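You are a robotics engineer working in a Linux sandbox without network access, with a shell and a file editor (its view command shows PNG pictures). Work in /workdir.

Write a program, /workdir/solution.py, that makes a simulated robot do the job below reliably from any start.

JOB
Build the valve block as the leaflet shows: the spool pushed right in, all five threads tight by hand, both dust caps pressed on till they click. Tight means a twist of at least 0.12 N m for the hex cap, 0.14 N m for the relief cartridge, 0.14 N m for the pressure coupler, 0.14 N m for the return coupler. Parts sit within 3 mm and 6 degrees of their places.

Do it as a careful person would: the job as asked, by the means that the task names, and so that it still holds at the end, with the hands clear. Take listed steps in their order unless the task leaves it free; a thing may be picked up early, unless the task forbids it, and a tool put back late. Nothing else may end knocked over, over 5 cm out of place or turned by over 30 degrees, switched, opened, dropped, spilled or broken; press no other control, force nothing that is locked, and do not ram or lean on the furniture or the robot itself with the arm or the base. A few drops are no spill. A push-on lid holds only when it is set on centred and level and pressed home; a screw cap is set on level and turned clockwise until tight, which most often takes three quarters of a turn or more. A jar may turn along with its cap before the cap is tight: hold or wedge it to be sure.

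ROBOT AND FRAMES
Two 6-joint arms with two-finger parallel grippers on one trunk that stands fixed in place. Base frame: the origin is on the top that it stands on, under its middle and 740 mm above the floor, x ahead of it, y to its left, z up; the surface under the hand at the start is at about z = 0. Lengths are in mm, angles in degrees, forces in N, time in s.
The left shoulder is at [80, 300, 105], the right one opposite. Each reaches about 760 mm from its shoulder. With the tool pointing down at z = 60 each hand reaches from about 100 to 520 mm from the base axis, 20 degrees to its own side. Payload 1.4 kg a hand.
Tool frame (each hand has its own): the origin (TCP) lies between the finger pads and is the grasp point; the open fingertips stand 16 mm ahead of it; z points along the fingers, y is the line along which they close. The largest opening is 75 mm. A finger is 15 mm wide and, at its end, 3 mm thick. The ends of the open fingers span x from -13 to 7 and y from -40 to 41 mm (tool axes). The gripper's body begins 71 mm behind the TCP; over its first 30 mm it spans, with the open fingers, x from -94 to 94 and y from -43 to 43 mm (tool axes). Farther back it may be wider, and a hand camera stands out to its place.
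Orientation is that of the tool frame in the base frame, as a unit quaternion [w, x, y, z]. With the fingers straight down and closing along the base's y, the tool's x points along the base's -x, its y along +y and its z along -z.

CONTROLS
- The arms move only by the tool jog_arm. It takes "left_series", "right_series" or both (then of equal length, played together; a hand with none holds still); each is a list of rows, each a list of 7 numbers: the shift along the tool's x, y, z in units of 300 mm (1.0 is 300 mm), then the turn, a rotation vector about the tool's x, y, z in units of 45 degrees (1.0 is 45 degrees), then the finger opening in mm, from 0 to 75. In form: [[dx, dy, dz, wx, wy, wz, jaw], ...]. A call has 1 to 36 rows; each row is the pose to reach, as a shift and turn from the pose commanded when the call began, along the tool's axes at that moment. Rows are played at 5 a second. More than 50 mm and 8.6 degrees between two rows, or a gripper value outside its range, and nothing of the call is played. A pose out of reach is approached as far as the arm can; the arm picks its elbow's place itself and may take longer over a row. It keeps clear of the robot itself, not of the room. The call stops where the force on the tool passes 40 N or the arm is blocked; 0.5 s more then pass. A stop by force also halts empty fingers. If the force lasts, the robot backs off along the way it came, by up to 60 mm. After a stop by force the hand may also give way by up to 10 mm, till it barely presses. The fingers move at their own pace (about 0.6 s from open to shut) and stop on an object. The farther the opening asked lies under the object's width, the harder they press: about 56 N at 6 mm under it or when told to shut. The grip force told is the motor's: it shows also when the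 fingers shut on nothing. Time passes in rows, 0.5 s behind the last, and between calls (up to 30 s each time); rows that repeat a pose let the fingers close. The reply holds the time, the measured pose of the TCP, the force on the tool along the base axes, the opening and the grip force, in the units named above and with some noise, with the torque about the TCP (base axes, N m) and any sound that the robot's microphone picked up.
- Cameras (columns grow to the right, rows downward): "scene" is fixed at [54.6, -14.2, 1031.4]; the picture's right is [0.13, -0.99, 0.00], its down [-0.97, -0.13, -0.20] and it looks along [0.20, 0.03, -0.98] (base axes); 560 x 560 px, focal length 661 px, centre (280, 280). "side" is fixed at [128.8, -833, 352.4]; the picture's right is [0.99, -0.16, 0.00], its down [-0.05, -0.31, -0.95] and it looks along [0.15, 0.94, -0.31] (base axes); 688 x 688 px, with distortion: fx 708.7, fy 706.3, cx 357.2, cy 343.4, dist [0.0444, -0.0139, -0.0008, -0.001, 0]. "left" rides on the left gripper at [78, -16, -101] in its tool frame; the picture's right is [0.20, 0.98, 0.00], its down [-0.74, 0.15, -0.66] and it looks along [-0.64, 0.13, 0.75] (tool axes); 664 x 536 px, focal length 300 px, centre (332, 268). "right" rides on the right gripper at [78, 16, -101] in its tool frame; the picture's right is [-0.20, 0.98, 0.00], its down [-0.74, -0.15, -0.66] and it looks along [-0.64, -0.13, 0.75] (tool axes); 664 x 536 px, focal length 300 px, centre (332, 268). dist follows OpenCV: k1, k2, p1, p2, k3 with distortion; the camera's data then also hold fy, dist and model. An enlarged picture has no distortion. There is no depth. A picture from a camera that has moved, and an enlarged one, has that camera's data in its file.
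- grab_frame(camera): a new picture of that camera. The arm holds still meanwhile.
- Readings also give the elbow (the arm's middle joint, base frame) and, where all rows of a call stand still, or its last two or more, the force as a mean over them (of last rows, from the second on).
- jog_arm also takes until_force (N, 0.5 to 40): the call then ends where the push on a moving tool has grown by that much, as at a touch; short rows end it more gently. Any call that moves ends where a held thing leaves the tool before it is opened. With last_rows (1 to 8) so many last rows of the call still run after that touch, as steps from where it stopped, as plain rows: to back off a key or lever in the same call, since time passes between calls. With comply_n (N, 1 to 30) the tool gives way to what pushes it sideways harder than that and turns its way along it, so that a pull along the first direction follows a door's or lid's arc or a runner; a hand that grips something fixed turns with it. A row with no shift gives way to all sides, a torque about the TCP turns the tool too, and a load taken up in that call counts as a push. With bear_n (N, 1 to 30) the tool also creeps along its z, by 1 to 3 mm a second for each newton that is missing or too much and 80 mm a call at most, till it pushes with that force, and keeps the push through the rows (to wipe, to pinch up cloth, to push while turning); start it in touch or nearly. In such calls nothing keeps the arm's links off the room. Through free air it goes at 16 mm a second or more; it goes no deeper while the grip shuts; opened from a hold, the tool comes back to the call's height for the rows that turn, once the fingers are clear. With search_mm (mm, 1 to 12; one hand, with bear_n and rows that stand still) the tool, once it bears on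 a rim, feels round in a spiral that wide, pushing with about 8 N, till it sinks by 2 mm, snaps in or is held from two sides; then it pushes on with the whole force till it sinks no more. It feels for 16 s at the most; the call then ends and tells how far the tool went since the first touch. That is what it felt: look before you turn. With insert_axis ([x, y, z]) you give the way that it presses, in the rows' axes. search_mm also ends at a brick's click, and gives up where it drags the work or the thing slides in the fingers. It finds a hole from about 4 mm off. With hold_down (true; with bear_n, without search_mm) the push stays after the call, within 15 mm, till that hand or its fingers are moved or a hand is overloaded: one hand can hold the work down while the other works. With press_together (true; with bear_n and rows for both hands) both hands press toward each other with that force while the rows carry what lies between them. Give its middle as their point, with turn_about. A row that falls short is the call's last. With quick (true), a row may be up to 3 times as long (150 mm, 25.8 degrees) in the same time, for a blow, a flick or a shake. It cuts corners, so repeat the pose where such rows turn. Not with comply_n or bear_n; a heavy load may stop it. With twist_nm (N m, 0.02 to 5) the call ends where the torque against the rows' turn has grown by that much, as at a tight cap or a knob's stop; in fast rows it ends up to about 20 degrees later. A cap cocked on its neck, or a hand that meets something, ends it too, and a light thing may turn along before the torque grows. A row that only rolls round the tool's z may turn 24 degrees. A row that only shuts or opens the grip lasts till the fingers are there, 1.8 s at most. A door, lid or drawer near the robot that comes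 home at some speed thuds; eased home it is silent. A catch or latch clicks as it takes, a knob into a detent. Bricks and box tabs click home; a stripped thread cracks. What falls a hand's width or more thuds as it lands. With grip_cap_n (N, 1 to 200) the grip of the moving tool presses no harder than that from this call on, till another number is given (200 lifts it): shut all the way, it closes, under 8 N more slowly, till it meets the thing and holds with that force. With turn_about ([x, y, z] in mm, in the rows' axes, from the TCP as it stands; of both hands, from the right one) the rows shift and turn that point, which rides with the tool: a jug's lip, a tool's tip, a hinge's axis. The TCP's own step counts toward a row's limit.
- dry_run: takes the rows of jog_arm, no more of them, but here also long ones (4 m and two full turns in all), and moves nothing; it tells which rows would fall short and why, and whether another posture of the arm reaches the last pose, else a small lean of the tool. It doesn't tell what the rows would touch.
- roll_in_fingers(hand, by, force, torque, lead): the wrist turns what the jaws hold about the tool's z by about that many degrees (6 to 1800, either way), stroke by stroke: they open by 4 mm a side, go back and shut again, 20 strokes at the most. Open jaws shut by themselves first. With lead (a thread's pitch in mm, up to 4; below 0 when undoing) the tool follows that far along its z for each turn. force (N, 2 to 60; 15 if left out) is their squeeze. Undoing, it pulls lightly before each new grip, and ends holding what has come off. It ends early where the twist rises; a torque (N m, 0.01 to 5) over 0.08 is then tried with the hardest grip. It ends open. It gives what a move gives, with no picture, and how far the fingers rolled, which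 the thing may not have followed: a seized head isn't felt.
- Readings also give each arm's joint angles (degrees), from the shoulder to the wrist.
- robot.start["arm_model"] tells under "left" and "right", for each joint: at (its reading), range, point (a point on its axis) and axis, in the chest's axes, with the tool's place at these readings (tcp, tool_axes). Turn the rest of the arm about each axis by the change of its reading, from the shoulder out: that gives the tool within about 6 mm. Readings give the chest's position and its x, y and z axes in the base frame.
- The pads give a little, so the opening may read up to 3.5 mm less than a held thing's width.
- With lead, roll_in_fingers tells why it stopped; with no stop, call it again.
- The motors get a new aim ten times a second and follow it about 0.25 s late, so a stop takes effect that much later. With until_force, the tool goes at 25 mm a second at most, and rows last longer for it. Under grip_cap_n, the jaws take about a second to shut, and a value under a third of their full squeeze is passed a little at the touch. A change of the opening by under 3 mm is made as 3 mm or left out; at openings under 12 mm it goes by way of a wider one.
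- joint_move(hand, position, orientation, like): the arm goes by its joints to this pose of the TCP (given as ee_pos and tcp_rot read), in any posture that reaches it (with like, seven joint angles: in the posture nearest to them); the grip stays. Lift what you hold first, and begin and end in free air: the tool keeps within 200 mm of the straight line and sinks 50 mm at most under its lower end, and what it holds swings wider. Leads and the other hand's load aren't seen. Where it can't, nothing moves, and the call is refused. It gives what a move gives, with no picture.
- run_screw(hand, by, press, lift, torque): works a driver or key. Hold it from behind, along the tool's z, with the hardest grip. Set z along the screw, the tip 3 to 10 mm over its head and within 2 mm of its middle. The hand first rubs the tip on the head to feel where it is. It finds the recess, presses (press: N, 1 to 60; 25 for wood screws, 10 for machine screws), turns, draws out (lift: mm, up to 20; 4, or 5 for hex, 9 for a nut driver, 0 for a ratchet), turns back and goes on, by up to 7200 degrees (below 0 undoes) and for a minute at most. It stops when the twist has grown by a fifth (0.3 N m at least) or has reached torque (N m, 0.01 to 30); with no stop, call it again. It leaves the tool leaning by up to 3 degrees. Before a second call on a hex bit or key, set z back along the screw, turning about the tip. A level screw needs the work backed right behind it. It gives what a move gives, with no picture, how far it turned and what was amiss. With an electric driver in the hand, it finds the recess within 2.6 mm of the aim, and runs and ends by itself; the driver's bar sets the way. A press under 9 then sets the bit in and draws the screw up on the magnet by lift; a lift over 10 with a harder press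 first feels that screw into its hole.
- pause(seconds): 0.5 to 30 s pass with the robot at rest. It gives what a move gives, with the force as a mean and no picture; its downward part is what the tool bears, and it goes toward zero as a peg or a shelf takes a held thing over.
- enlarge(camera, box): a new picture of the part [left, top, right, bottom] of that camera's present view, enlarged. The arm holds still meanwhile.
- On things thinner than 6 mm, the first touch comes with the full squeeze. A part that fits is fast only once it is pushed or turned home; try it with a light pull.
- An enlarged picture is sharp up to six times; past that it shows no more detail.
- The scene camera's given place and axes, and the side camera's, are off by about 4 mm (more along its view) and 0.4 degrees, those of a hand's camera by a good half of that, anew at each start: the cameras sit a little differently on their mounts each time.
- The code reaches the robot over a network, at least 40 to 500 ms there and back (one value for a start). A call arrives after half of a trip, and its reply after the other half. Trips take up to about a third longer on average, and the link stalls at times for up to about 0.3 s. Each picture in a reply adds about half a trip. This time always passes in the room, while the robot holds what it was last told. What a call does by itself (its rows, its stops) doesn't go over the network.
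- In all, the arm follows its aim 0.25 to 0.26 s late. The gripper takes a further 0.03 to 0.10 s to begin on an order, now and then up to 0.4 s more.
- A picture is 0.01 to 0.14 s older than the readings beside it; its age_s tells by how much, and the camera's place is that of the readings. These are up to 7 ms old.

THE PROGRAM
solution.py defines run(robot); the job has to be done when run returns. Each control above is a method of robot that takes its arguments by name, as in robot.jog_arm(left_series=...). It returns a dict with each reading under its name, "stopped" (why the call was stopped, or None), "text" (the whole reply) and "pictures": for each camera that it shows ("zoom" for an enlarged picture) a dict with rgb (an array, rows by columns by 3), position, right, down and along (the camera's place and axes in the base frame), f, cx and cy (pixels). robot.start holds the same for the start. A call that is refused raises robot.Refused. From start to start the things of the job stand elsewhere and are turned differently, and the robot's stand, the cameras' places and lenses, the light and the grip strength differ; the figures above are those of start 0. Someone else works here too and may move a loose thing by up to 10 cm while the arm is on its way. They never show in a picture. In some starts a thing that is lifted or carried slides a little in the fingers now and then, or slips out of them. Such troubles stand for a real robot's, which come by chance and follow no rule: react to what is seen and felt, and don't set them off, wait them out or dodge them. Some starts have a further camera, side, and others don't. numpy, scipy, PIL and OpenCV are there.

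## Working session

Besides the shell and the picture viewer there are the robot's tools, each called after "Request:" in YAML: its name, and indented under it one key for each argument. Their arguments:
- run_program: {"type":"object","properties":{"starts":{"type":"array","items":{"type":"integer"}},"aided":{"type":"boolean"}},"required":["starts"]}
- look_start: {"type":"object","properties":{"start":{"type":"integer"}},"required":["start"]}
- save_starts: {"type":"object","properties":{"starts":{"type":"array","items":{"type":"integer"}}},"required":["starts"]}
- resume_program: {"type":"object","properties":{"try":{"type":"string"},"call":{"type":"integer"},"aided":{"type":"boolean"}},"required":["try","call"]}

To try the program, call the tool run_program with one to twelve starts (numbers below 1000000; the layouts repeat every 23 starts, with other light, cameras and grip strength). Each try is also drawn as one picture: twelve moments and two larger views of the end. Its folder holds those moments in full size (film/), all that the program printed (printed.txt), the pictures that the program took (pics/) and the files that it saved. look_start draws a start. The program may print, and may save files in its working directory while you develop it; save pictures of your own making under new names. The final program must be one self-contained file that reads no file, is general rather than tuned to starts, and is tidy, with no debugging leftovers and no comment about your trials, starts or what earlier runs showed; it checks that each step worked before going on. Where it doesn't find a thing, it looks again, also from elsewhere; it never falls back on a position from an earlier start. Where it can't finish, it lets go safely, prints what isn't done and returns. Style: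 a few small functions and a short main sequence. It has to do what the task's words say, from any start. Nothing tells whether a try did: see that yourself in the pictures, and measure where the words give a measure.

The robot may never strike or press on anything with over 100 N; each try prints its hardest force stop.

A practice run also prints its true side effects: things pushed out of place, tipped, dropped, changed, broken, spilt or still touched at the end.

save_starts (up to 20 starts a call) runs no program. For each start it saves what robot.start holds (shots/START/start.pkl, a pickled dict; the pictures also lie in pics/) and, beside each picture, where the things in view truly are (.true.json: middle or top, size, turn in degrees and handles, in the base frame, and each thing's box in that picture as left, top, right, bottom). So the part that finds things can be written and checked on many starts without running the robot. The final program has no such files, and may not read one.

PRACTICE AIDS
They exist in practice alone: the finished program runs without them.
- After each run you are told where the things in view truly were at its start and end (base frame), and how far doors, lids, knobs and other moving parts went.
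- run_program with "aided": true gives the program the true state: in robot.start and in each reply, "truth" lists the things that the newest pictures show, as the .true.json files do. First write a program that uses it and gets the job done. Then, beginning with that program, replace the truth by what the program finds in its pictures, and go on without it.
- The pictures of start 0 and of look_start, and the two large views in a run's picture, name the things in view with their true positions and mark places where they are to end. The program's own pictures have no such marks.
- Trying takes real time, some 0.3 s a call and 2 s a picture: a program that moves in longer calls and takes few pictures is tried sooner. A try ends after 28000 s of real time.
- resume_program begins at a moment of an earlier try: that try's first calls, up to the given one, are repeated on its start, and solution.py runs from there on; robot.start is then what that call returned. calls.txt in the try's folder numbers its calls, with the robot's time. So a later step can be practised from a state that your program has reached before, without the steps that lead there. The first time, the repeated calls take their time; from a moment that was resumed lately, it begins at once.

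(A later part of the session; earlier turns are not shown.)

```bash
cd /workdir && cat src/h_bench.py src/i_plan.py
```

```text
# ---------------------------------------------------------------- the bench: what is where, and ways round it

DOWN = spin(Y, 180)
PARKED = np.array([0.0, -25, 78, 82, 0, 0])
MAST = [solid(np.eye(4), (90, 90, 140), 45), solid(pose((0, 0, 60), Y * -18) @ pose(Z * 250), (60, 60, 500), 30)]
FOOT = [(72, 200, 16), (72, 72, 140)]  # an arm's plate and its base


class Bench:
    """What is known of the bench, and the arms' ways over it. One arm is out at a time."""

    def __init__(self, robot):
        self.robot = robot
        self.arms = [Arm(robot, "left"), Arm(robot, "right")]
        self.stand = MAST + [solid(arm.foot, size) for arm in self.arms for size in FOOT]
        self.guarded = [MAST[1], solid(np.eye(4), (82, 78, 126))] + [solid(arm.foot, (64, 204, 118)) for arm in self.arms]
        self.block, self.station, self.parts = None, self.stand, []

    def furnish(self, leaflet, width):
        """Notes what stands about the block."""
        self.station = self.stand + [solid(self.block @ pose((*middle, size[2] / 2)), size) for middle, size, _ in FIXTURES + STORES]
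        self.station.append(solid(leaflet @ LEAN @ pose((0, 50, 150)), (width, 130, 340)))

    def level(self, point):
        """The height at which a part rests there."""
        local = np.abs(carry(inv(self.block), point[None])[0, :2] - [middle for middle, _, _ in FIXTURES])
        return max([0] + [level for off, (_, size, level) in zip(local, FIXTURES) if (2 * off < size[:2]).all()])

    def loose(self):
        """The shapes of which a part is still to be fitted."""
        return list(collections.Counter(KIT) - collections.Counter(part.shape for part in self.parts if part.fitted))

    def obstacles(self, without=()):
        without = [*without, *(arm.part for arm in self.arms)]
        return self.station + [part.solid() for part in self.parts if part not in without]

    def other(self, arm):
        return self.arms[arm is self.arms[0]]

    def clearance(self, arm, q, opening, solids, load=np.zeros((0, 3))):
        """Least gap of the fingers (and their load), and of the rest of the arm, in each of the postures (n, 6).

        The robot also holds a hand off its own body, by boxes and by its bare readings."""
        other, frames, radii = self.other(arm), arm.frames(q), arm.balls[2]
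        parked, balls = other.frames(PARKED), arm.ball_middles(frames)
        fingers = np.concatenate([carry(frames[:, 6], points) for points in (finger_outline(opening), load)], 1)
        solids = solids + trunk_solids(parked)
        body = [(np.minimum(distance(balls, solids), balls[..., 2]) - radii).min(1),
                (norm(balls[:, :, None] - other.ball_middles(parked)) - radii[:, None] - radii).min((1, 2)) - 25,
                arm.hand_gap(frames, opening) + 4,
                arm.hand_gap(arm.foot @ chain(q), opening, self.guarded + trunk_solids(other.foot @ chain(PARKED))) + 7]
        return np.minimum(distance(fingers, solids), fingers[..., 2]).min(1), np.min(body, 0)

    def gaps(self, arm, q):
        """How far the arm keeps from everything in the postures (..., 6); negative where it can't take them."""
        gaps, able = np.full(q.shape[:-1], -99.0), arm.leeway(q) > 0
        if able.any():
            gaps[able] = np.min(self.clearance(arm, q[able], arm.width, self.obstacles(), arm.load()), 0)
        return gaps

    def route(self, arm, goal):
        """Corners of a way through free air to a posture, direct or by a detour."""
        ends, share = np.array([np.clip(arm.joints, *(arm.limits + [[0.1], [-0.1]])), goal]), np.linspace(0, 1, 31)[1:-1, None]
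        margins = np.minimum(self.gaps(arm, ends) - 1 + 60 * share, 18).T
        if (self.gaps(arm, ends[0] + share * (goal - ends[0])) > np.minimum(margins[0], margins[1, ::-1])).all():
            return ends
        for spread in (12, 25, 50, 50):
            vias = ends[0] + RANDOM.uniform(0, 1, (400, 1)) * (goal - ends[0]) + RANDOM.normal(0, spread, (400, 6))
            vias = vias[self.gaps(arm, vias) > 25]
            lengths = norm((vias[:, None] - ends) * [3, 3, 3, 1.5, 1.5, 1]).sum(1)
            for via in vias[np.argsort(lengths)[:80]]:
                if (self.gaps(arm, ends[:, None] + share * (via - ends[:, None])) > margins).all():
                    return np.array([ends[0], via, goal])
        raise Setback(f"the {arm.name} arm finds no free way")

    def travel(self, arm, goal, opening=None):
        """Takes the arm through free air to a posture."""
        if goal is not PARKED:
            self.park(self.other(arm))
        if arm.leeway(goal) < 0:
            raise Setback(f"the {arm.name} arm doesn't reach there")
        path, arm.fix = [], np.eye(4)
        for a, b in itertools.pairwise(self.route(arm, goal)):
            tools = arm.read_pose(np.linspace(a, b, 21))
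            steps = twist(inv(tools[:-1]) @ tools[1:])
            rows = int(20 * max(norm(steps[:, :3]).max() / 36, norm(steps[:, 3:]).max() / 7)) + 1
            path += list(np.linspace(a, b, rows + 1)[1:])
        arm.follow(path, opening)
        arm.resync()

    def park(self, arm):
        """Folds an arm up out of the other's way."""
        if np.abs(arm.q - PARKED).max() > 5:
            self.travel(arm, PARKED)

    def in_sight(self, eyes, points):
        """Which lines of sight pass the station and the arms' feet."""
        rays = points[..., None, :] + np.geomspace(12, 300, 16)[:, None] * unit(eyes - points)[..., None, :]
        return distance(rays, self.station + [solid(arm.foot, (100, 100, 320), 50) for arm in self.arms]).min(-1) > 2

    def viewpoints(self, arm, point, near, far, count=2000):
        """Free postures whose camera sees a point from that far, past the fingers; and the camera's places."""
        azimuth, tilt, roll = RANDOM.uniform((0, 0, 0), (360, 60, 360), (count, 3)).T
        tools = spin(Z, azimuth) @ spin(Y, tilt) @ spin(Z, roll) @ DOWN
        sights = (tools @ arm.seat())[:, :3, :3] @ unit(np.array([0, -0.42, 1]))
        eyes = point - sights * RANDOM.uniform(near, far, (count, 1))
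        tools[:, :3, 3] = eyes - tools[:, :3, :3] @ arm.seat()[:3, 3]
        q = arm.solve(tools)
        keep = (arm.leeway(q) > 4) & (sights[:, 2] < -0.45)
        keep[keep] = self.gaps(arm, q[keep]) > (20 if arm.sightings else 45)
        return q[keep], eyes[keep]

    def view(self, point, near, far, way=-Z):
        """Takes a hand to where it sees a point, as nearly along a way as it can. Returns its arm."""
        options = []
        for arm in self.arms:
            q, eyes = self.viewpoints(arm, point, near, far)
            cost = 0.3 * np.abs(q - arm.q).max(1) + 0.1 * norm(point - arm.foot[:3, 3]) - 0.15 * norm(point - eyes)
            cost -= 300 * (unit(point - eyes) @ way + self.in_sight(eyes, point))
            options += zip(cost, itertools.repeat(arm), q)
        for _, arm, q in sorted(options, key=lambda option: option[0])[:4]:
            with contextlib.suppress(Setback):
                self.travel(arm, q)
                return arm
            log("!! view failed", arm.name, q) #dbg
        raise Setback("no hand can look there")

    def calibrate(self, arm, views=8):
        """Improves the arm's model by looking at the block from postures that differ as much as they can."""
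        tried, top = [arm.q], self.block[:3, 3] + BLOCK * Z
        for _ in range(views + 5):
            q, _ = self.viewpoints(arm, top, 170, 330)
            if len(arm.sightings) >= views or not len(q):
                break
            novelty = norm((q[:, None] - np.array(tried)) * [1.5, 1.5, 1.5, 1.3, 1.3, 0.7]).min(1)
            tried.append(q[np.argmax(np.minimum(novelty, 90) - 0.3 * np.abs(q - arm.q).max(1))])
            with contextlib.suppress(Setback):
                self.travel(arm, tried[-1])
                picture, seen = arm.look(top, 190), self.block
                if len(arm.sightings) < 4:
                    seen = fit_block(picture, spot_block(picture, seen, 140, range(-8, 9, 4))[1], (8, 4))[0]
                seen, info, met = fit_block(picture, seen, (2, 2))
                log("  calibrate", arm.name, round(met, 2), twist(inv(self.block @ pose(BLOCK * Z)) @ seen @ pose(BLOCK * Z))) #dbg
                if met > 0.6:
                    arm.learn(self.block, seen, info)

    def register(self, arm, point):
        """Corrects what is left of the arm's error near a point on the block, as it stands now."""
        picture = arm.look(point, 170)
        if arm.part:
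            arm.part.place = arm.tool() @ arm.hold
        picture.screens += [part.screen() for part in self.parts if norm(part.middle() - point) < 120]
        seen, _, met = fit_block(picture, self.block, (2, 0.7))
        if met > 0.3:
            arm.fix = pose(point - carry(seen @ inv(self.block), point[None])[0]) @ arm.fix
        snap_block(picture, seen, met); log("  register", round(met, 2), point - carry(seen @ inv(self.block), point[None])[0]) #dbg


# ---------------------------------------------------------------- finding things

LIKELY, SURE = 0.45, 0.68  # trust in a recognised part
NEAR, FAR = 520, 1200  # how far a search goes


def find_block(bench):
    """Looks for the block with the fixed cameras, then with the hands."""
    fixed = [(name, None) for name in ("scene", "side") if name in bench.robot.start["pictures"]]
    hands = [(arm.name, np.array([arm.side * yaw, -5, 85, 85, 0, 0])) for yaw in (45, 10, 70) for arm in bench.arms]
    for name, posture in fixed + hands:
        if posture is not None:
            bench.travel(bench.arms[name == "right"], posture)
        picture = Picture(bench.robot.grab_frame(camera=name)["pictures"][name])
        score, block = spot_block(picture, pose(300 * X), 500, range(0, 360, 6))
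        if score > 0.35:
            picture = Picture(bench.robot.enlarge(camera=name, box=picture.box(block[:3, 3] + BLOCK * Z, 220))["pictures"]["zoom"])
            block = fit_block(picture, spot_block(picture, block, 120, range(-6, 7, 2))[1], (10, 3))[0]
            block, _, met = fit_block(picture, block, (5, 2))
            snap_block(picture, block, met); log("block", name, round(score, 2), round(met, 2), twist(block)) #dbg
            if met > 0.6:
                return align(block, pose(carry(block, BLOCK * Z[None])[0] * (X + Y)))
    raise Setback("the valve block is nowhere to be seen")


def find_station(bench):
    """Finds the block, calibrates the arms on it, and finds the leaflet, which gets a wide berth till then."""
    for arm in bench.arms:
        bench.park(arm)
    bench.block = find_block(bench)
    bench.furnish(bench.block @ pose(140 * Y), 720)
    for arm in bench.arms:
        bench.calibrate(arm)
    pictures = []
    for x in (-1, 1):
        point, way = carry(bench.block, np.array([[60 * x, 110, 70], [x, 3, -2.5]]))
        pictures.append(bench.view(point, 200, 420, unit(way - bench.block[:3, 3])).look())
    bench.furnish(spot_leaflet(pictures, bench.block), 460)
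    snap_leaflet(pictures, bench) #dbg


def inspect(bench, arm, middle, width):
    """Takes a close picture of a point, and notes the part there unless a better known one takes up that room."""
    picture = arm.look(middle, width)
    eye = picture.camera[:3, 3]
    for _ in range(2):
        middle = eye + (middle - eye) * (bench.level(middle) + 10 - eye[2]) / (middle - eye)[2]
    part = recognise(picture, middle - 10 * Z, bench.loose())
    snap(picture, part.shape, part.place, "%s %.2f" % (part.shape.name, part.trust())) #dbg
    rivals = [other for other in bench.parts if other.overlaps(part)]
    port = min(norm(carry(inv(bench.block), part.middle()[None])[0, :2] - (x, y)) for x, y, _ in PORTS.values()) < 9
    if part.trust() > LIKELY and bench.in_sight(eye, part.middle()) and not (port or any(other.score > part.score for other in rivals)):
        part.tries = max([other.tries for other in rivals if other.shape is part.shape], default=0)
        bench.parts = [other for other in bench.parts if other not in rivals] + [part]
        return part


def survey(bench, wanted, around, reach):
    """Searches the bench outward from a point, till loose parts of the wanted shapes are known."""
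    spots = np.array(list(itertools.product(np.arange(-660, 620, 45), np.arange(-420, 300, 45), [0]))) + RANDOM.uniform(0, 45) * (X + Y)
    spots = carry(bench.block, spots[norm((spots - carry(inv(bench.block), around[None])) * (1, 1.6, 0)) < reach])
    spots = np.array([spot + bench.level(spot) * Z for spot in spots if min(norm(spot - arm.foot[:3, 3]) for arm in bench.arms) < 780])
    spots = spots[bench.in_sight(spots + 100 * Z, spots + 10 * Z)]
    while len(spots):
        far = norm((spots - around) @ bench.block[:3, :3] * (1, 1.6, 0))
        known = [part.shape for part in bench.parts if not part.fitted and part.trust() > SURE]
        if not collections.Counter(wanted) - collections.Counter(known):
            return
        first, done = spots[far.argmin()], far == far.min()
        for point in spots[norm(spots - first) < 130].mean(0), first:
            with contextlib.suppress(Setback):
                done |= scan(bench, point + 10 * Z, spots)
                break
        log("survey", first, done.sum(), len(spots), len(known)) #dbg
        spots = spots[~done]


def scan(bench, point, spots):
    """Looks for parts about a point. Tells which of the spots it has seen."""
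    arm = bench.view(point, 150, 380)
    picture = arm.look(point, 320)
    snap(picture, None, None, "tile") #dbg
    eye, middles = picture.camera[:3, 3], spots + 10 * Z
    seen = bench.in_sight(eye, middles) & (unit(eye - middles)[:, 2] > 0.55)
    for near in middles + 32 * spin(Z, np.arange(0, 360, 45))[:, None, :3, 0]:
        seen &= picture.shows(picture.project(near)) & ~picture.hides(near)
        near = 0.7 * near + 0.3 * middles
        seen &= bench.in_sight(eye, near) | (distance(near, bench.station) < 3)
    guesses = [guess for spot in spots[seen] for guess in guess_parts(picture, spot, bench.loose(), 26, 1.5)[:1]]
    tried = []
    for guess in sorted(guesses, key=lambda part: -part.score):
        settled = tried + [part for part in bench.parts if part.trust() > SURE and part.score > guess.score - 0.1]
        if guess.score > 0.12 + 0.0015 * guess.shape.length and not any(other.covers(guess) for other in settled):
            log("   guess", guess.shape.name, round(guess.score, 2), guess.middle()) #dbg
            tried.append(inspect(bench, arm, guess.middle(), max(90, guess.shape.length + 25)) or guess)
    return seen


# ---------------------------------------------------------------- choosing grasps

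PITCHES = np.array([0, *(side * p for p in (15, 30, 40, 45, 50, 55, 60, 70, 80, 90, 120, 135) for side in (1, -1))])
LIFT = pose(35 * Z)
PLAYS = np.array([12, 10, 8.5, 7])  # the fingers come at a part so much wider than it is, as there is room
HANDY = 0, 61, 64, 90  # tilts at which a part is laid down by choice
BARRED = 1000  # a cost from which on a move can't be made


@functools.cache
def grasps(shape):
    """The tool's pose on a part for each pitch: 0 is along its axis; above 0 the camera is toward its top."""
    turned = spin(Y, PITCHES) @ DOWN
    corners = carry(turned, np.array([[6.5, 0, TIP], [-6, 0, TIP]]))
    reach = np.where(np.abs(PITCHES) < 20, 6.2, min(shape.widest - 2.5, 7))
    beyond = np.where(PITCHES < 0, corners[..., 0].max(1) - reach, corners[..., 0].min(1) + reach)
    height = np.where(np.abs(PITCHES) > 90, shape.length - 3 - corners[..., 2].max(1), shape.waist - corners[..., 2].min(1))
    return pose(np.c_[-beyond, 0 * beyond, height]) @ turned


@functools.cache
def girths(shape):
    """How wide a part is between the fingers at each pitch."""
    return shape.span(grasps(shape))[:, None]


def strain(bench, arm, tools, opening, without, away=LIFT):
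    """How awkward these poses of the tool, and the way out of them, are."""
    flat, opening = tools.reshape(-1, 4, 4), np.broadcast_to(opening, tools.shape[:-2]).ravel()
    q = arm.solve(np.array([flat, away @ flat]))
    leeway = arm.leeway(q).min(0)
    cost, able = np.full(len(flat), np.inf), (leeway > 3) & (flat[:, 2, 2] < 0.1) & (np.abs(flat[:, 2, 1]) < 0.7) & (opening < 70)
    if able.any():
        gaps = bench.clearance(arm, q[:, able].reshape(-1, 6), np.tile(opening[able], 2), bench.obstacles(without))
        fingers, body = np.reshape(gaps, (2, 2, -1)).min(1)
        tight = 6 * np.maximum(5 - fingers, 0) + np.interp(body, (5, 12, 20), (60, 12, 0)) + np.maximum(15 - leeway[able], 0)
        refused = np.abs(q[:, able, None] - np.array(arm.refused)).max(-1).min((0, 2)) < 6
        barred = (fingers < 1) | (body < 5) | refused
        cost[able] = tight + 60 * np.abs(flat[able, 2, 1]) + 0.03 * np.abs(q[0, able, 5]) + 3 * BARRED * barred
    return cost.reshape(tools.shape[:-2])


def cheapest(tools, costs):
    return tools[np.arange(len(tools)), costs.argmin(1)], costs.min(1)


def blind(bench, arm, tools, point):
    """Whether the hand's camera misses a point on the way down to these poses."""
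    return ~bench.in_sight((LIFT @ tools @ arm.seat())[..., :3, 3], point)


def pick_costs(bench, arm, part, place):
    """For each pitch, the best tool pose to take a part at that place, and its cost."""
    level = np.degrees(np.arctan2(place[2, 1], place[2, 0]))
    rolls = np.arange(0, 360, 60) if part.shape.flats and abs(place[2, 2]) > 0.9 else level + np.arange(0, 360, 15)
    tools = place @ spin(Z, rolls) @ grasps(part.shape)[:, None]
    costs = strain(bench, arm, tools, girths(part.shape) + PLAYS[-2], [part]) + 25 * blind(bench, arm, tools, part.shape.middle(place))
    return cheapest(tools, costs + RANDOM.uniform(0, 30 * max(part.tries - 1, 0), len(PITCHES))[:, None])


def any_grasp(bench, arm, part):
    """The best of all grasps across a part or end to end, and its cost: one to get it out of a tight spot with."""
    shape = part.shape
    low, high = np.array([(0, -150, 4, -3, TIP - 7, 0), (360, 150, shape.length - 4, 3, TIP - 3.5, 1.2)])
    tries = RANDOM.uniform(low, high, (4000, 6))
    for spread in (0.05, 0.04, 0.02, 0.01, 0):
        roll, pitch, station, x, z, kind = tries.T
        station, turn = np.where(kind > 1, shape.length / 2, station), np.where(kind > 1, np.outer(X, 90 * np.sign(pitch)), np.outer(Y, pitch))
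        holds = spin(Z, roll) @ pose(np.outer(station, Z), turn.T) @ DOWN @ pose(-np.c_[x, 0 * x, z])
        tools, spans = part.place @ holds, shape.span(holds, 2)
        costs = strain(bench, arm, tools, spans + PLAYS[-1], [part]) + 25 * blind(bench, arm, tools, part.middle())
        costs += 8 * (spans - shape.span(holds, -2.5)) + 4 * (z - low[4]) + 0.3 * shape.weight * np.abs(station - shape.length / 2) + 15 * (kind > 1)
        tries = np.clip(RANDOM.normal(tries[np.argsort(costs)[:50]].repeat(20, 0), spread * (high - low) * (1, 1, 3, 4, 4, 0)), low - (360, 0, 0, 0, 0, 0), high)
    return tools[costs.argmin()], costs.min()


def put_costs(bench, arm, part, goal, away):
    """For each pitch, the best tool pose to set a part at a goal, turned as it may be, and its cost."""
    tools = goal @ spin(Z, np.arange(0, 360, 10)) @ grasps(part.shape)[:, None]
    host = [other for other in bench.parts if other.fitted and other.overlaps(Part(part.shape, goal))]
    tools, costs = cheapest(tools, strain(bench, arm, tools, girths(part.shape) + 8, [part, *host], away))
    return tools, np.where(np.abs(PITCHES) > 90, np.inf, costs + 0.4 * np.abs(PITCHES) + 15 * (PITCHES < -20))


Move = collections.namedtuple("Move", "cost arm take put")


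def best_move(bench, takes, puts):
    """Of the picks and the puts of both arms, the pair with the same pitch that costs least."""
    moves = [Move(a + b, arm, take, put) for arm, picks, sets in zip(bench.arms, takes, puts) for take, a, put, b in zip(*picks, *sets)]
    return min(moves, key=lambda move: move.cost)


def free_places(bench, part, tilts, count):
    """Poses in which a part could be laid down on the bare bench, out of the spool's way."""
    spots = carry(bench.block, RANDOM.uniform((-400, -260, 0), (400, 200, 0), (30 * count, 3)))
    solids = bench.obstacles([part]) + [solid(bench.block @ BORE, (60, 60, 260))] + [solid(arm.foot, (130, 240, 100)) for arm in bench.arms]
    spots = spots[(distance(spots + 5 * Z, solids) > part.shape.length / 2 + 25) & (spots[:, 0] > 80)]
    return [pose(spot + 0.5 * Z) @ part.shape.resting(RANDOM.choice(tilts), RANDOM.uniform(0, 360)) for spot in spots[:count]]


def open_place(bench, arm, part, hold):
    """A pose of the tool to lay a part down in the open, however it is held."""
    places = np.array(free_places(bench, part, part.shape.rests, 300))
    tools = places @ spin(Z, np.arange(0, 360, 30))[:, None] @ inv(hold)
    room = distance(places[:, :3, 3], bench.obstacles([part])) - 0.2 * np.abs(norm(places[:, :3, 3] - arm.foot[:3, 3]) - 320)
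    odd = ~np.isin(np.degrees(np.arccos(places[:, 2, 2])).round(), HANDY)
    costs = strain(bench, arm, tools, part.shape.span(inv(hold)) + 8, [part]) - 0.3 * np.minimum(room, 80) + 60 * odd
    return tools.reshape(-1, 4, 4)[costs.argmin()]


def plan_move(bench, part, goal, away):
    """How to take a part to a goal, or else to a place from which that goes better. Tells which of the two it is."""
    takes = [pick_costs(bench, arm, part, part.place) for arm in bench.arms]
    puts = [put_costs(bench, arm, part, goal, away) for arm in bench.arms]
    best, direct = best_move(bench, takes, puts), True
    log("  direct", best.arm.name, best.cost) #dbg
    for count in (60, 150):
        if best.cost > (65 if direct else 500):
            for place in free_places(bench, part, [tilt for tilt in part.shape.rests if tilt in HANDY], count):
                stops = [pick_costs(bench, arm, part, place) for arm in bench.arms]
                move = best_move(bench, takes, stops)
                move = move._replace(cost=0.5 * move.cost + min(best_move(bench, stops, puts).cost, 500) + 20)
                if move.cost < best.cost:
                    best, direct = move, False
    rest = min(costs.min() for _, costs in puts) + max(115 - 25 * part.tries, 40)
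    for arm in bench.arms:
        if rest < best.cost:
            tool, cost = any_grasp(bench, arm, part)
            log("  any grasp", arm.name, best.cost, rest, cost) #dbg
            if rest + 0.5 * cost < best.cost:
                best, direct = Move(rest + 0.5 * cost, arm, tool, open_place(bench, arm, part, inv(tool) @ part.place)), False
    if best.cost > BARRED:
        raise Setback(f"neither hand can take the {part.shape.name} to its place")
    return best, direct


def plan_strokes(bench, part, seat):
    """The arm, its grasp on a part that is to be screwed down to a seat, and how far it can turn it in a stroke."""
    options = []
    for arm in bench.arms:
        for pitch, grasp in zip(PITCHES[:7], grasps(part.shape)):
            tools = spin(Z, -10.0 * np.arange(54)) @ grasp
            costs = strain(bench, arm, seat @ tools, 2 * part.shape.widest + 8, [part], pose(18 * Z))
            costs[1:][np.abs(np.diff(arm.solve(seat @ tools), axis=0)).max(1) > 25] = np.inf
            pace = 6 if part.shape.flats else 2
            for first, n in itertools.product(range(0, 36, pace), range(pace, 19, pace)):
                cost = costs[first:first + n + 1].max() + 2 * abs(pitch) + 500 / n
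                options.append((cost, arm, tools[first], 10 * n))
    cost, arm, grasp, span = min(options, key=lambda option: option[0])
    if cost > BARRED:
        raise Setback(f"neither hand can turn the {part.shape.name}")
    log("  strokes", arm.name, round(cost), np.degrees(np.arccos(-grasp[2, 2])).round(), span) #dbg
    return arm, grasp, span
```

```bash
cd /workdir && cat src/j_job.py src/z_dev.py
```

```text
# ---------------------------------------------------------------- the job

DROP, SCREW, PUSH, CLICK = range(4)
PITCH = 1.5  # of the threads
TWIST = 0.25  # N m: well over what any of the threads needs


class Step:
    """A part goes into a mouth (z outward): by entry while it is held, and by seat in the end."""

    def __init__(self, shape, port, kind, entry, seat, height=0):
        self.shape, self.kind, self.entry, self.seat = shape, kind, entry, seat
        self.name = f"{shape.name} at {port}"
        self.local = pose((*PORTS[port][:2], BLOCK[2] + height)) if port in PORTS else BORE
        self.force = {DROP: 5, SCREW: 4, PUSH: 12, CLICK: 28}[kind]


STEPS = [Step(POPPET, "CV1", DROP, 5, 42), Step(POPPET, "CV2", DROP, 5, 42),
         Step(SPRING, "CV1", DROP, 4, 23.5), Step(SPRING, "CV2", DROP, 4, 23.5),
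         Step(HEX_CAP, "CV1", SCREW, 1.5, 7.5), Step(HEX_CAP, "CV2", SCREW, 1.5, 7.5),
         Step(CARTRIDGE, "RV", SCREW, 14, 20), Step(SPOOL, "the side bore", PUSH, 70, 70),
         Step(PRESSURE, "P", SCREW, 3.3, 9.5), Step(RETURN, "T", SCREW, 3.3, 9.5),
         Step(RED_CAP, "P", CLICK, 15, 15, 34), Step(BLUE_CAP, "T", CLICK, 10, 10, 44)]


def offset(mouth, place):
    """How deep a part is in a mouth, how far off its axis, and by how many degrees it is askew."""
    local = inv(mouth) @ place
    return -local[2, 3], norm(local[:2, 3]), np.degrees(np.arccos(min(local[2, 2], 1)))


def look_at(bench, arm, shape, place):
    """A close picture of a part, of which the block may hide some."""
    picture = arm.look(shape.middle(place), 1.2 * shape.length + 25)
    corners = np.array(list(itertools.product((-0.5, 0.5), (-0.5, 0.5), (0, 0.98)))) * BLOCK
    picture.screens.append(ConvexHull(carry(bench.block, corners)).equations)
    return picture


def choose(bench, shape):
    """A loose part of this shape, looked at afresh; it is searched for where it is gone."""
    around, searches = bench.block[:3, 3], [FAR, NEAR, NEAR]
    for _ in range(9):
        known = max((part for part in bench.parts if part.shape is shape and not part.fitted), key=Part.trust, default=None)
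        if searches and (known is None or known.trust() < LIKELY and len(searches) == 3):
            survey(bench, [shape], around, searches.pop())
            around = bench.block[:3, 3]
        elif known:
            around = known.middle() if known.trust() > SURE else around
            known.score = 0
            with contextlib.suppress(Setback):
                part = inspect(bench, bench.view(known.middle(), 150, 220), known.middle(), max(75, shape.length + 25))
                if part and part.shape is shape:
                    part.tries += 1
                    return part
            bench.parts = [part for part in bench.parts if part is not known]
    raise Setback(f"no {shape.name} is to be found")


def check_hold(bench, arm):
    """Looks how the held part sits in the fingers."""
    shape, guess = arm.part.shape, arm.tool() @ arm.hold
    picture = look_at(bench, arm, shape, guess)
    place, met = fit_part(picture, shape, guess, (2.5, 1, 2.5, 1.5, 5, 1.5), arm.tool(), wide=True)
    if met < 0.55:
        slid = fit_part(picture, shape, guess, (5, 1, 5, 2, 14, 2), arm.tool(), wide=True)
        log("  slid?", round(met, 2), round(slid[1], 2)) #dbg
        place, met = slid if slid[1] > met + 0.05 else (place, met)
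    snap(picture, shape, place, "hand %.2f" % met); log("  in hand", round(met, 2), (shape.middle(place) - shape.middle(guess)) @ arm.tool()[:3, :3], round(offset(guess, place)[2], 1), arm.width) #dbg
    if met < 0.25 or not arm.holds():
        raise Setback(f"the {shape.name} isn't in the fingers as it should be")
    arm.hold = inv(arm.tool()) @ align(guess, place)


def take(bench, arm, part, tool):
    """Comes down on a part, looking at it once more on the way, and grips it; lower after each vain try."""
    shape, arm.girth = part.shape, part.shape.span(inv(part.place) @ tool)
    gaps = bench.clearance(arm, arm.solve(np.array([tool] * len(PLAYS))), arm.girth + PLAYS, bench.obstacles([part]))[0]
    log("  play", arm.girth, shape.girth, gaps) #dbg
    bench.travel(arm, arm.solve(LIFT @ tool), arm.girth + PLAYS[np.argmax(gaps > min(gaps[-1] - 0.3, 3))])
    picture = look_at(bench, arm, shape, part.place)
    place, met = fit_part(picture, shape, part.place, (2.5, 2.5, 2.2, 1.5, 1.5, 3), wide=True)
    snap(picture, shape, place, "pre %.2f" % met); log("  pre", round(met, 2), shape.middle(place) - part.middle()) #dbg
    if met > 0.3:
        tool, part.place = align(part.place, place) @ inv(part.place) @ tool, align(part.place, place)
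    elif bench.in_sight(picture.camera[:3, 3], part.middle()):
        raise Setback(f"the {shape.name} isn't where it was")
    tool = pose(-np.clip(1.5 * (part.tries - 1), 0, 4) * Z) @ tool
    arm.glide(tool, 8)
    arm.settle(tool, 1, weights=(1, 1, 0.7))
    arm.hold = inv(arm.tool()) @ part.place
    arm.grip(0, 30)
    arm.part = part
    log("  grip", arm.width, arm.girth) #dbg
    if not arm.holds():
        raise Setback(f"the fingers missed the {shape.name}")
    part.tries = 0


def release(arm):
    """Lets go of a part where it is and lifts the hand off it."""
    part = arm.part
    part.place = arm.tool() @ arm.hold
    arm.let_go(arm.girth + 8)
    arm.rise()


def lay_down(bench, arm, tool):
    """Sets the held part on the bench, with the tool about in that pose."""
    bench.travel(arm, arm.solve(LIFT @ tool))
    with contextlib.suppress(Setback):
        check_hold(bench, arm)
    tool = pose((0.3 - carry(tool @ arm.hold, arm.part.shape.hull)[:, 2].min()) * Z) @ tool
    arm.glide(pose(4 * Z) @ tool, 8)
    arm.glide(tool, 1.5)
    release(arm)


def lower(arm, mouth, deepest):
    """Takes the held part to just above a mouth, and creeps down the axis till it touches or is that deep."""
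    out, depth = mouth[:3, 2], offset(mouth, arm.tool() @ arm.hold)[0]
    if depth > -4:
        arm.glide(pose((depth + 5) * out) @ arm.tool(), 4)
    level = align(arm.tool() @ arm.hold, mouth) @ inv(arm.hold)
    arm.glide(pose(4.5 * out) @ level, 4)
    for depth in np.arange(-4, deepest + 1.5, 3):
        arm.settle(pose(-depth * out) @ level, 0.7, arm.hold[:3, 3], 1 - 0.6 * np.abs(out))
        log("   lower", depth, twist(inv(mouth) @ align(mouth, arm.tool() @ arm.hold))[:5]) #dbg
        if offset(mouth, arm.tool() @ arm.hold)[0] < depth - 2:
            break


def gauge(arm, mouth):
    """Where a mouth seems to be to the held part, from a touch on its rim: the camera tells ranges less well than directions."""
    sight = unit((inv(mouth) @ arm.tool() @ arm.hold - inv(mouth) @ arm.tool() @ arm.seat())[:3, 3])
    lower(arm, mouth @ pose(RANDOM.choice((-6.5, 6.5)) * unit(np.cross(Z, sight))), 8)
    arm.follow([arm.joints])
    depth = np.clip(offset(mouth, arm.tool() @ arm.hold)[0], -5, 5)
    log("   gauge", depth, sight) #dbg
    return mouth @ pose(-depth * np.r_[sight[:2] * sight[2] / (sight[2] ** 2 + 0.1), 1])


def feed(arm, step, mouth):
    """Feeds the held part into a mouth; where it stalls, the hand pushes harder and feels round in circles."""
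    out, level = mouth[:3, 2], align(arm.tool() @ arm.hold, mouth) @ inv(arm.hold)
    depth = offset(mouth, arm.tool() @ arm.hold)[0]
    force, stride, sway, arm.clicked = 0, 2, 0, False
    while force <= (step.force if depth > 6 else 3) and not arm.clicked and depth < step.entry + (6 if step.kind != DROP else 0):
        share = np.linspace(0, 1, 17 if sway else 7)[1:, None]
        circles = sway * np.sin(np.pi * share) ** 0.5 * carry(spin(Z, 720 * share[:, 0]), X[None])[:, 0] @ mouth[:3, :3].T
        sink = depth + stride * np.minimum(share * (4 if sway else 1), 1)
        arm.follow(arm.solve(pose(circles - sink * out) @ level), push=-force * out)
        gain = offset(mouth, arm.tool() @ arm.hold)[0] - depth
        log("   feed F", force, "stride", round(stride, 1), "sway", sway, twist(inv(mouth) @ align(mouth, arm.tool() @ arm.hold))[:5], arm.reply[arm.name + "_force"]) #dbg
        depth += gain
        stride = max(min(1.5 * gain, 10, step.entry + 1 - depth), 1.5)
        if gain < 1 or depth > step.entry:
            force += 1 if depth < 6 else 2 if force < 8 else 4
            sway = 0 if depth > step.entry - 1 else min(sway + 2, 5) if depth < 6 else 1.5
        else:
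            sway = 0
    arm.follow([arm.joints])


def set_in(bench, arm, step, mouth):
    """Feeds the held part in, and lets go once it is seen to be in."""
    seeming, tolerance = mouth, 2.2 + 0.06 * step.entry
    for attempt in range(7):
        bench.register(arm, mouth[:3, 3])
        check_hold(bench, arm)
        depth, off, _ = offset(seeming, arm.tool() @ arm.hold)
        log("  set_in", round(depth, 1), round(off, 1)) #dbg
        if attempt and (arm.clicked or off < tolerance and depth > min(step.entry - 1.7, 4 + step.entry / attempt)):
            return release(arm)
        if depth < 6 or off > tolerance:
            seeming = gauge(arm, mouth) if attempt % 2 else seeming
            lower(arm, seeming @ pose(RANDOM.normal(0, 0.8 * (attempt > 1), 3) * (X + Y)), min(step.entry, 5))
        feed(arm, step, seeming)
    raise Setback(f"the {step.name} doesn't go in")


def bring(bench, step, mouth, part):
    """Takes a loose part and sets it in, or else lays it down where it is better to be had. Tells whether it clicked."""
    goal, hover = mouth @ pose(-step.entry * Z), pose((step.entry + 8) * mouth[:3, 2])
    (cost, arm, tool, put), direct = plan_move(bench, part, goal, pose(15 * Z) @ hover)
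    log("  move", arm.name, round(cost), direct, "pitch", np.degrees(np.arccos(np.clip(-tool[:3, 2] @ part.place[:3, 2], -1, 1))).round()) #dbg
    take(bench, arm, part, tool)
    arm.rise()
    check_hold(bench, arm)
    if not direct:
        return lay_down(bench, arm, put)
    bench.travel(arm, arm.solve(pose(15 * Z) @ hover @ put))
    arm.glide(hover @ put, 6)
    set_in(bench, arm, step, mouth)
    return arm.clicked


def push_on(bench, step, mouth, part):
    """Takes hold of a part that stands in its mouth, and feeds it further. Tells whether it clicked."""
    options = [pick_costs(bench, arm, part, part.place) for arm in bench.arms]
    move = best_move(bench, options, [(tools, 0.4 * np.abs(PITCHES)) for tools, _ in options])
    if move.cost > BARRED:
        raise Setback(f"neither hand can take hold of the {step.name}")
    take(bench, move.arm, part, move.take)
    set_in(bench, move.arm, step, mouth)
    return move.arm.clicked


def screw(bench, step, mouth, part):
    """Turns a part down stroke by stroke. Tells whether it has taken the full twist."""
    frame, depth = align(part.place, mouth), min(offset(mouth, part.place)[0], step.seat)
    arm, grasp, span = plan_strokes(bench, part, frame @ pose(-step.seat * Z))
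    opening = 2 * step.shape.widest + 8

    def tools(angles, press=0.0):
        return frame @ pose(-(depth + press) * Z) @ spin(Z, -np.array(angles, float)) @ grasp

    def angle():
        return span / 2 - twist(inv(frame) @ arm.tool() @ inv(spin(Z, -span / 2) @ grasp))[5]

    def turn(to, pace=7.4, press=0.0, **options):
        angles = np.linspace(angle(), to, int(abs(to - angle()) / pace) + 2)[1:]
        return arm.follow(arm.solve(tools(angles, press)), **options)

    def stalls():
        before = angle()
        stop = turn(before + 15, 1, twist_nm=TWIST) #dbg
        log("   tighten", round(before, 1), round(angle(), 1), stop, arm.width, arm.reply[arm.name + "_ft_torque"]) #dbg
        return stop and angle() < before + 7 #dbg
        return turn(before + 15, 1, twist_nm=TWIST) and angle() < before + 7

    bench.travel(arm, arm.solve(tools(0, -12)), opening)
    bench.register(arm, mouth[:3, 3])
    arm.glide(tools(0), 6)
    arm.settle(tools(0), 1, weights=(1, 1, 0.5))
    tight = False
    for _ in range(int((step.seat - depth) / PITCH * 360 / span) + 6):
        arm.grip(0, 20)
        width = arm.width #dbg
        if not step.shape.girth - 4 < arm.width < opening - 4:
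            break
        stopped = turn(span, press=1.7, twist_nm=0.06)
        depth = min(depth + PITCH * angle() / 360, step.seat)
        log("   stroke", round(angle()), round(depth, 1), width, arm.width, stopped, (inv(tools(angle())) @ arm.tool())[:3, 3]) #dbg
        if stopped:
            if angle() > max(span - 50, 50):
                arm.let_go(opening)
                turn(angle() - 60 if step.shape.flats else 0)
            arm.grip(0, 200)
            tight = all([stalls() for _ in range(4)][2:])
        if tight:
            break
        arm.let_go(opening)
        turn(0)
    arm.let_go(opening)
    arm.rise()
    return tight


def lies_inside(bench, step, mouth):
    """Whether a dropped part shows down in its port: a spring by its brass, a poppet by the dark gap round it."""
    arm = bench.view(mouth[:3, 3], 150, 220)
    bench.register(arm, mouth[:3, 3])
    picture = arm.look(mouth[:3, 3], 45)
    rays = np.linspace(4, 10, 25)[:, None, None] * spin(Z, np.arange(0, 360, 10))[:, :3, 0] + (step.shape.length - step.seat) * Z
    rgb = sample(blur(picture.rgb, 1), picture.project(carry(mouth, rays)))
    grey = rgb.mean(-1) + 1
    marks = tints(rgb, 128)[..., BRASS] > 0.6 if step.shape is SPRING else grey[3:-3] < 0.7 * np.minimum(grey[:-6], grey[6:])
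    snap(picture, None, None, "down %.2f" % marks.any(0).mean()); log("  inside", marks.any(0).mean(), truth_at(bench, arm, step.shape)) #dbg
    return marks.any(0).mean() > 0.2


def stands_in(bench, step, mouth, way):
    """The part as it stands out of its mouth, seen along a way; or None."""
    shape, deepest = step.shape, step.entry if step.kind == DROP else step.seat
    arm = bench.view(shape.middle(mouth @ pose(-step.entry / 2 * Z)), 150, 220, bench.block[:3, :3] @ way)
    bench.register(arm, mouth[:3, 3])
    picture = look_at(bench, arm, shape, mouth @ pose(-step.entry * Z))
    fits = [fit_part(picture, shape, mouth @ pose(-depth * Z), (1, 1, 3, 3, 3, 10), mouth, wide=True)
            for depth in np.linspace(deepest, 0, 2 + int(deepest / 12))]
    place, met = max(fits, key=lambda fit: fit[1])
    depth, off, _ = offset(mouth, place)
    snap(picture, shape, place, "port %.2f" % met); log("  look_in", [round(float(f[1]), 2) for f in fits], np.array(offset(mouth, place)), truth_at(bench, arm, shape)) #dbg
    if step.kind == CLICK:
        top = sample(picture.rgb, picture.project(carry(place, shape.length * Z[None, None])))
        met += 0.1 if tints(top, 128)[0, 0, int(shape.finish[-1])] > 0.4 else -1
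    if met > (0.5 if step.kind == DROP else 0.42) and off < 4 and depth < deepest + 3:
        return Part(shape, place)


def look_in(bench, step, mouth):
    """The part as it stands or lies in its mouth, or None where two looks don't show it."""
    for way in ((-0.3, 0.2, -0.93), (-0.5, -0.3, -0.8)) if step.local is BORE else ((0, 0.6, -0.8), (0.55, 0.25, -0.8)):
        with contextlib.suppress(Setback):
            if part := stands_in(bench, step, mouth, way):
                return part
            if step.kind == DROP and lies_inside(bench, step, mouth):
                return Part(step.shape, mouth @ pose(-step.seat * Z))


def recover(bench, step):
    """Frees the hands after a setback. A part that is still held is laid on the bench, unless it is well in its mouth."""
    mouth = bench.block @ step.local
    for arm in bench.arms:
        with contextlib.suppress(Setback):
            depth, off, _ = offset(mouth, arm.tool() @ arm.hold) if arm.holds() else (np.inf, 0, 0)
            if off > 4 or depth < step.entry / 2 + 1:
                if off < 20 and depth > -8:
                    arm.glide(pose((depth + 10) * mouth[:3, 2]) @ arm.tool(), 4)
                arm.rise()
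                lay_down(bench, arm, open_place(bench, arm, arm.part, arm.hold))
        with contextlib.suppress(Setback):
            if arm.part:
                release(arm)
            elif np.abs(arm.q - PARKED).max() > 5:
                arm.let_go(max(arm.width, 35))
                arm.rise()


def build(bench, step):
    """Does one step, going by what it sees in the mouth after each go."""
    mouth, part, pushes = bench.block @ step.local, None, 0
    for _ in range(12):
        work = bring if part is None else screw if step.kind == SCREW else push_on
        part, felt = part or choose(bench, step.shape), False
        try:
            felt = work(bench, step, mouth, part)
            pushes += work is push_on
        except Setback as trouble:
            print(f"{step.name}: {trouble}")
            log("!! setback", trouble) #dbg
            recover(bench, step)
        part = look_in(bench, step, mouth) if norm(part.middle() - mouth[:3, 3]) < 80 else None
        if part:
            bench.parts = [other for other in bench.parts if other.fitted or not other.overlaps(part)] + [part]
            short = step.seat - offset(mouth, part.place)[0]
            if {SCREW: felt and work is screw and short < 3, CLICK: (felt or pushes > 1) and short < 3}.get(step.kind, short < 1.5):
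                part.fitted = True
                return
    raise Setback(f"the {step.name} could not be fitted")


def run(robot):
    bench, todo = Bench(robot), list(STEPS)
    dev_start(bench) #dbg
    try:
        find_station(bench)
        survey(bench, KIT, bench.block[:3, 3], NEAR)
        dev_inventory(bench) #dbg
        while todo:
            log("==", todo[0].name) #dbg
            build(bench, todo[0])
            todo.pop(0)
    except (Setback, robot.Refused) as trouble:
        print(f"Giving up: {trouble}. Not done: {', '.join(step.name for step in todo)}.")
        log("!! giving up", trouble) #dbg
    for arm in bench.arms:
        with contextlib.suppress(Setback):
            bench.park(arm)
    log("end") #dbg


# ---- development only
import time, pickle, copy, resource
np.set_printoptions(precision=1,suppress=True,linewidth=220)
T0=time.time();N=[0];DEV={}
def log(*a):
    if time.time()-T0>7500 and 'over' not in DEV: DEV['over']=1;raise RuntimeError('time cap')
    with open('log.txt','a') as f: print('%.0f/%.0f'%(time.time()-T0,time.process_time()),*a,file=f)
def draw(p,shape=None,place=None,text='',points=None):
    im=(255*(p.rgb/255)**.75).astype(np.uint8)[:,:,::-1].copy()
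    if shape is not None: points=carry(place,outline(p,shape,place)[0])
    if points is not None:
        for u in p.project(points).clip(-999,2000): cv2.circle(im,tuple((u*16).round().astype(int)),20,(255,0,255),-1,cv2.LINE_AA,4)
    cv2.putText(im,text,(5,im.shape[0]-10),0,.9,(0,255,255),2)
    return im
def snap(p,shape,place,text,points=None):
    N[0]+=1;cv2.imwrite('d%03d.jpg'%N[0],draw(p,shape,place,'%d %s'%(N[0],text),points));log('     #%d'%N[0],text)
    q=copy.copy(p);q.rgb=cv2.imencode('.jpg',p.rgb.astype(np.uint8),[1,97])[1];pickle.dump((q.__dict__,shape.name if shape else None,place,text,DEV['b'].block),open('d%03d.pkl'%N[0],'wb'))
def snap_block(p,seen,met):
    pts=carry(seen,block_edges((inv(seen)@p.camera)[:3,3])[0]);snap(p,None,seen,'block %.2f'%met,pts[~p.hides(pts)])
def snap_leaflet(pictures,bench):
    f=inv(bench.station[-1][0])@pose((0,-50,-150));t=np.linspace(0,1,40)[:,None]
    pts=carry(f,np.vstack([(t*X-X/2)*LEAFLET,(t*X-X/2+Z)*LEAFLET,(t*Z-X/2)*LEAFLET,(t*Z+X/2)*LEAFLET]))
    for p in pictures: snap(p,None,f,'leaflet',pts)
def shape_of(t):
    n=t['name']
    if n=='dust cap': return RED_CAP if t['size'][2]<20 else BLUE_CAP
    return {'poppet':POPPET,'poppet spring':SPRING,'hex cap':HEX_CAP,'relief cartridge':CARTRIDGE,'pressure coupler':PRESSURE,'return coupler':RETURN,'control spool':SPOOL}.get(n)
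def dev_start(bench):
    DEV['b']=bench;tr=[t for t in bench.robot.start.get('truth',[]) if t['name']=='valve block']
    if tr: DEV['block']=pose(np.array(tr[0]['centre'])*(X+Y),Z*tr[0]['yaw']);log('true block',twist(DEV['block']))
def truth_at(bench,arm,shape):
    if 'block' not in DEV: return ''
    r=bench.robot.grab_frame(camera=arm.name)
    return [(carry(inv(DEV['block']),np.array([t['centre']]))[0].round().astype(int).tolist(),t['tilt']) for t in r['truth'] if shape_of(t) is shape]
def dev_inventory(bench):
    tr=bench.robot.start.get('truth',[])
    for p in bench.parts:
        m=carry(inv(bench.block),p.middle()[None])[0];e=[m-carry(inv(DEV['block']),np.array([t['centre']]))[0] for t in tr if shape_of(t) is p.shape] if 'block' in DEV else []
        log('  part',p.shape.name,round(p.score,2),round(p.trust(),2),m,round(offset(np.eye(4),p.place)[2]),min(e,key=norm) if e else '')
    log('memory',resource.getrusage(resource.RUSAGE_SELF).ru_maxrss//1024)
```

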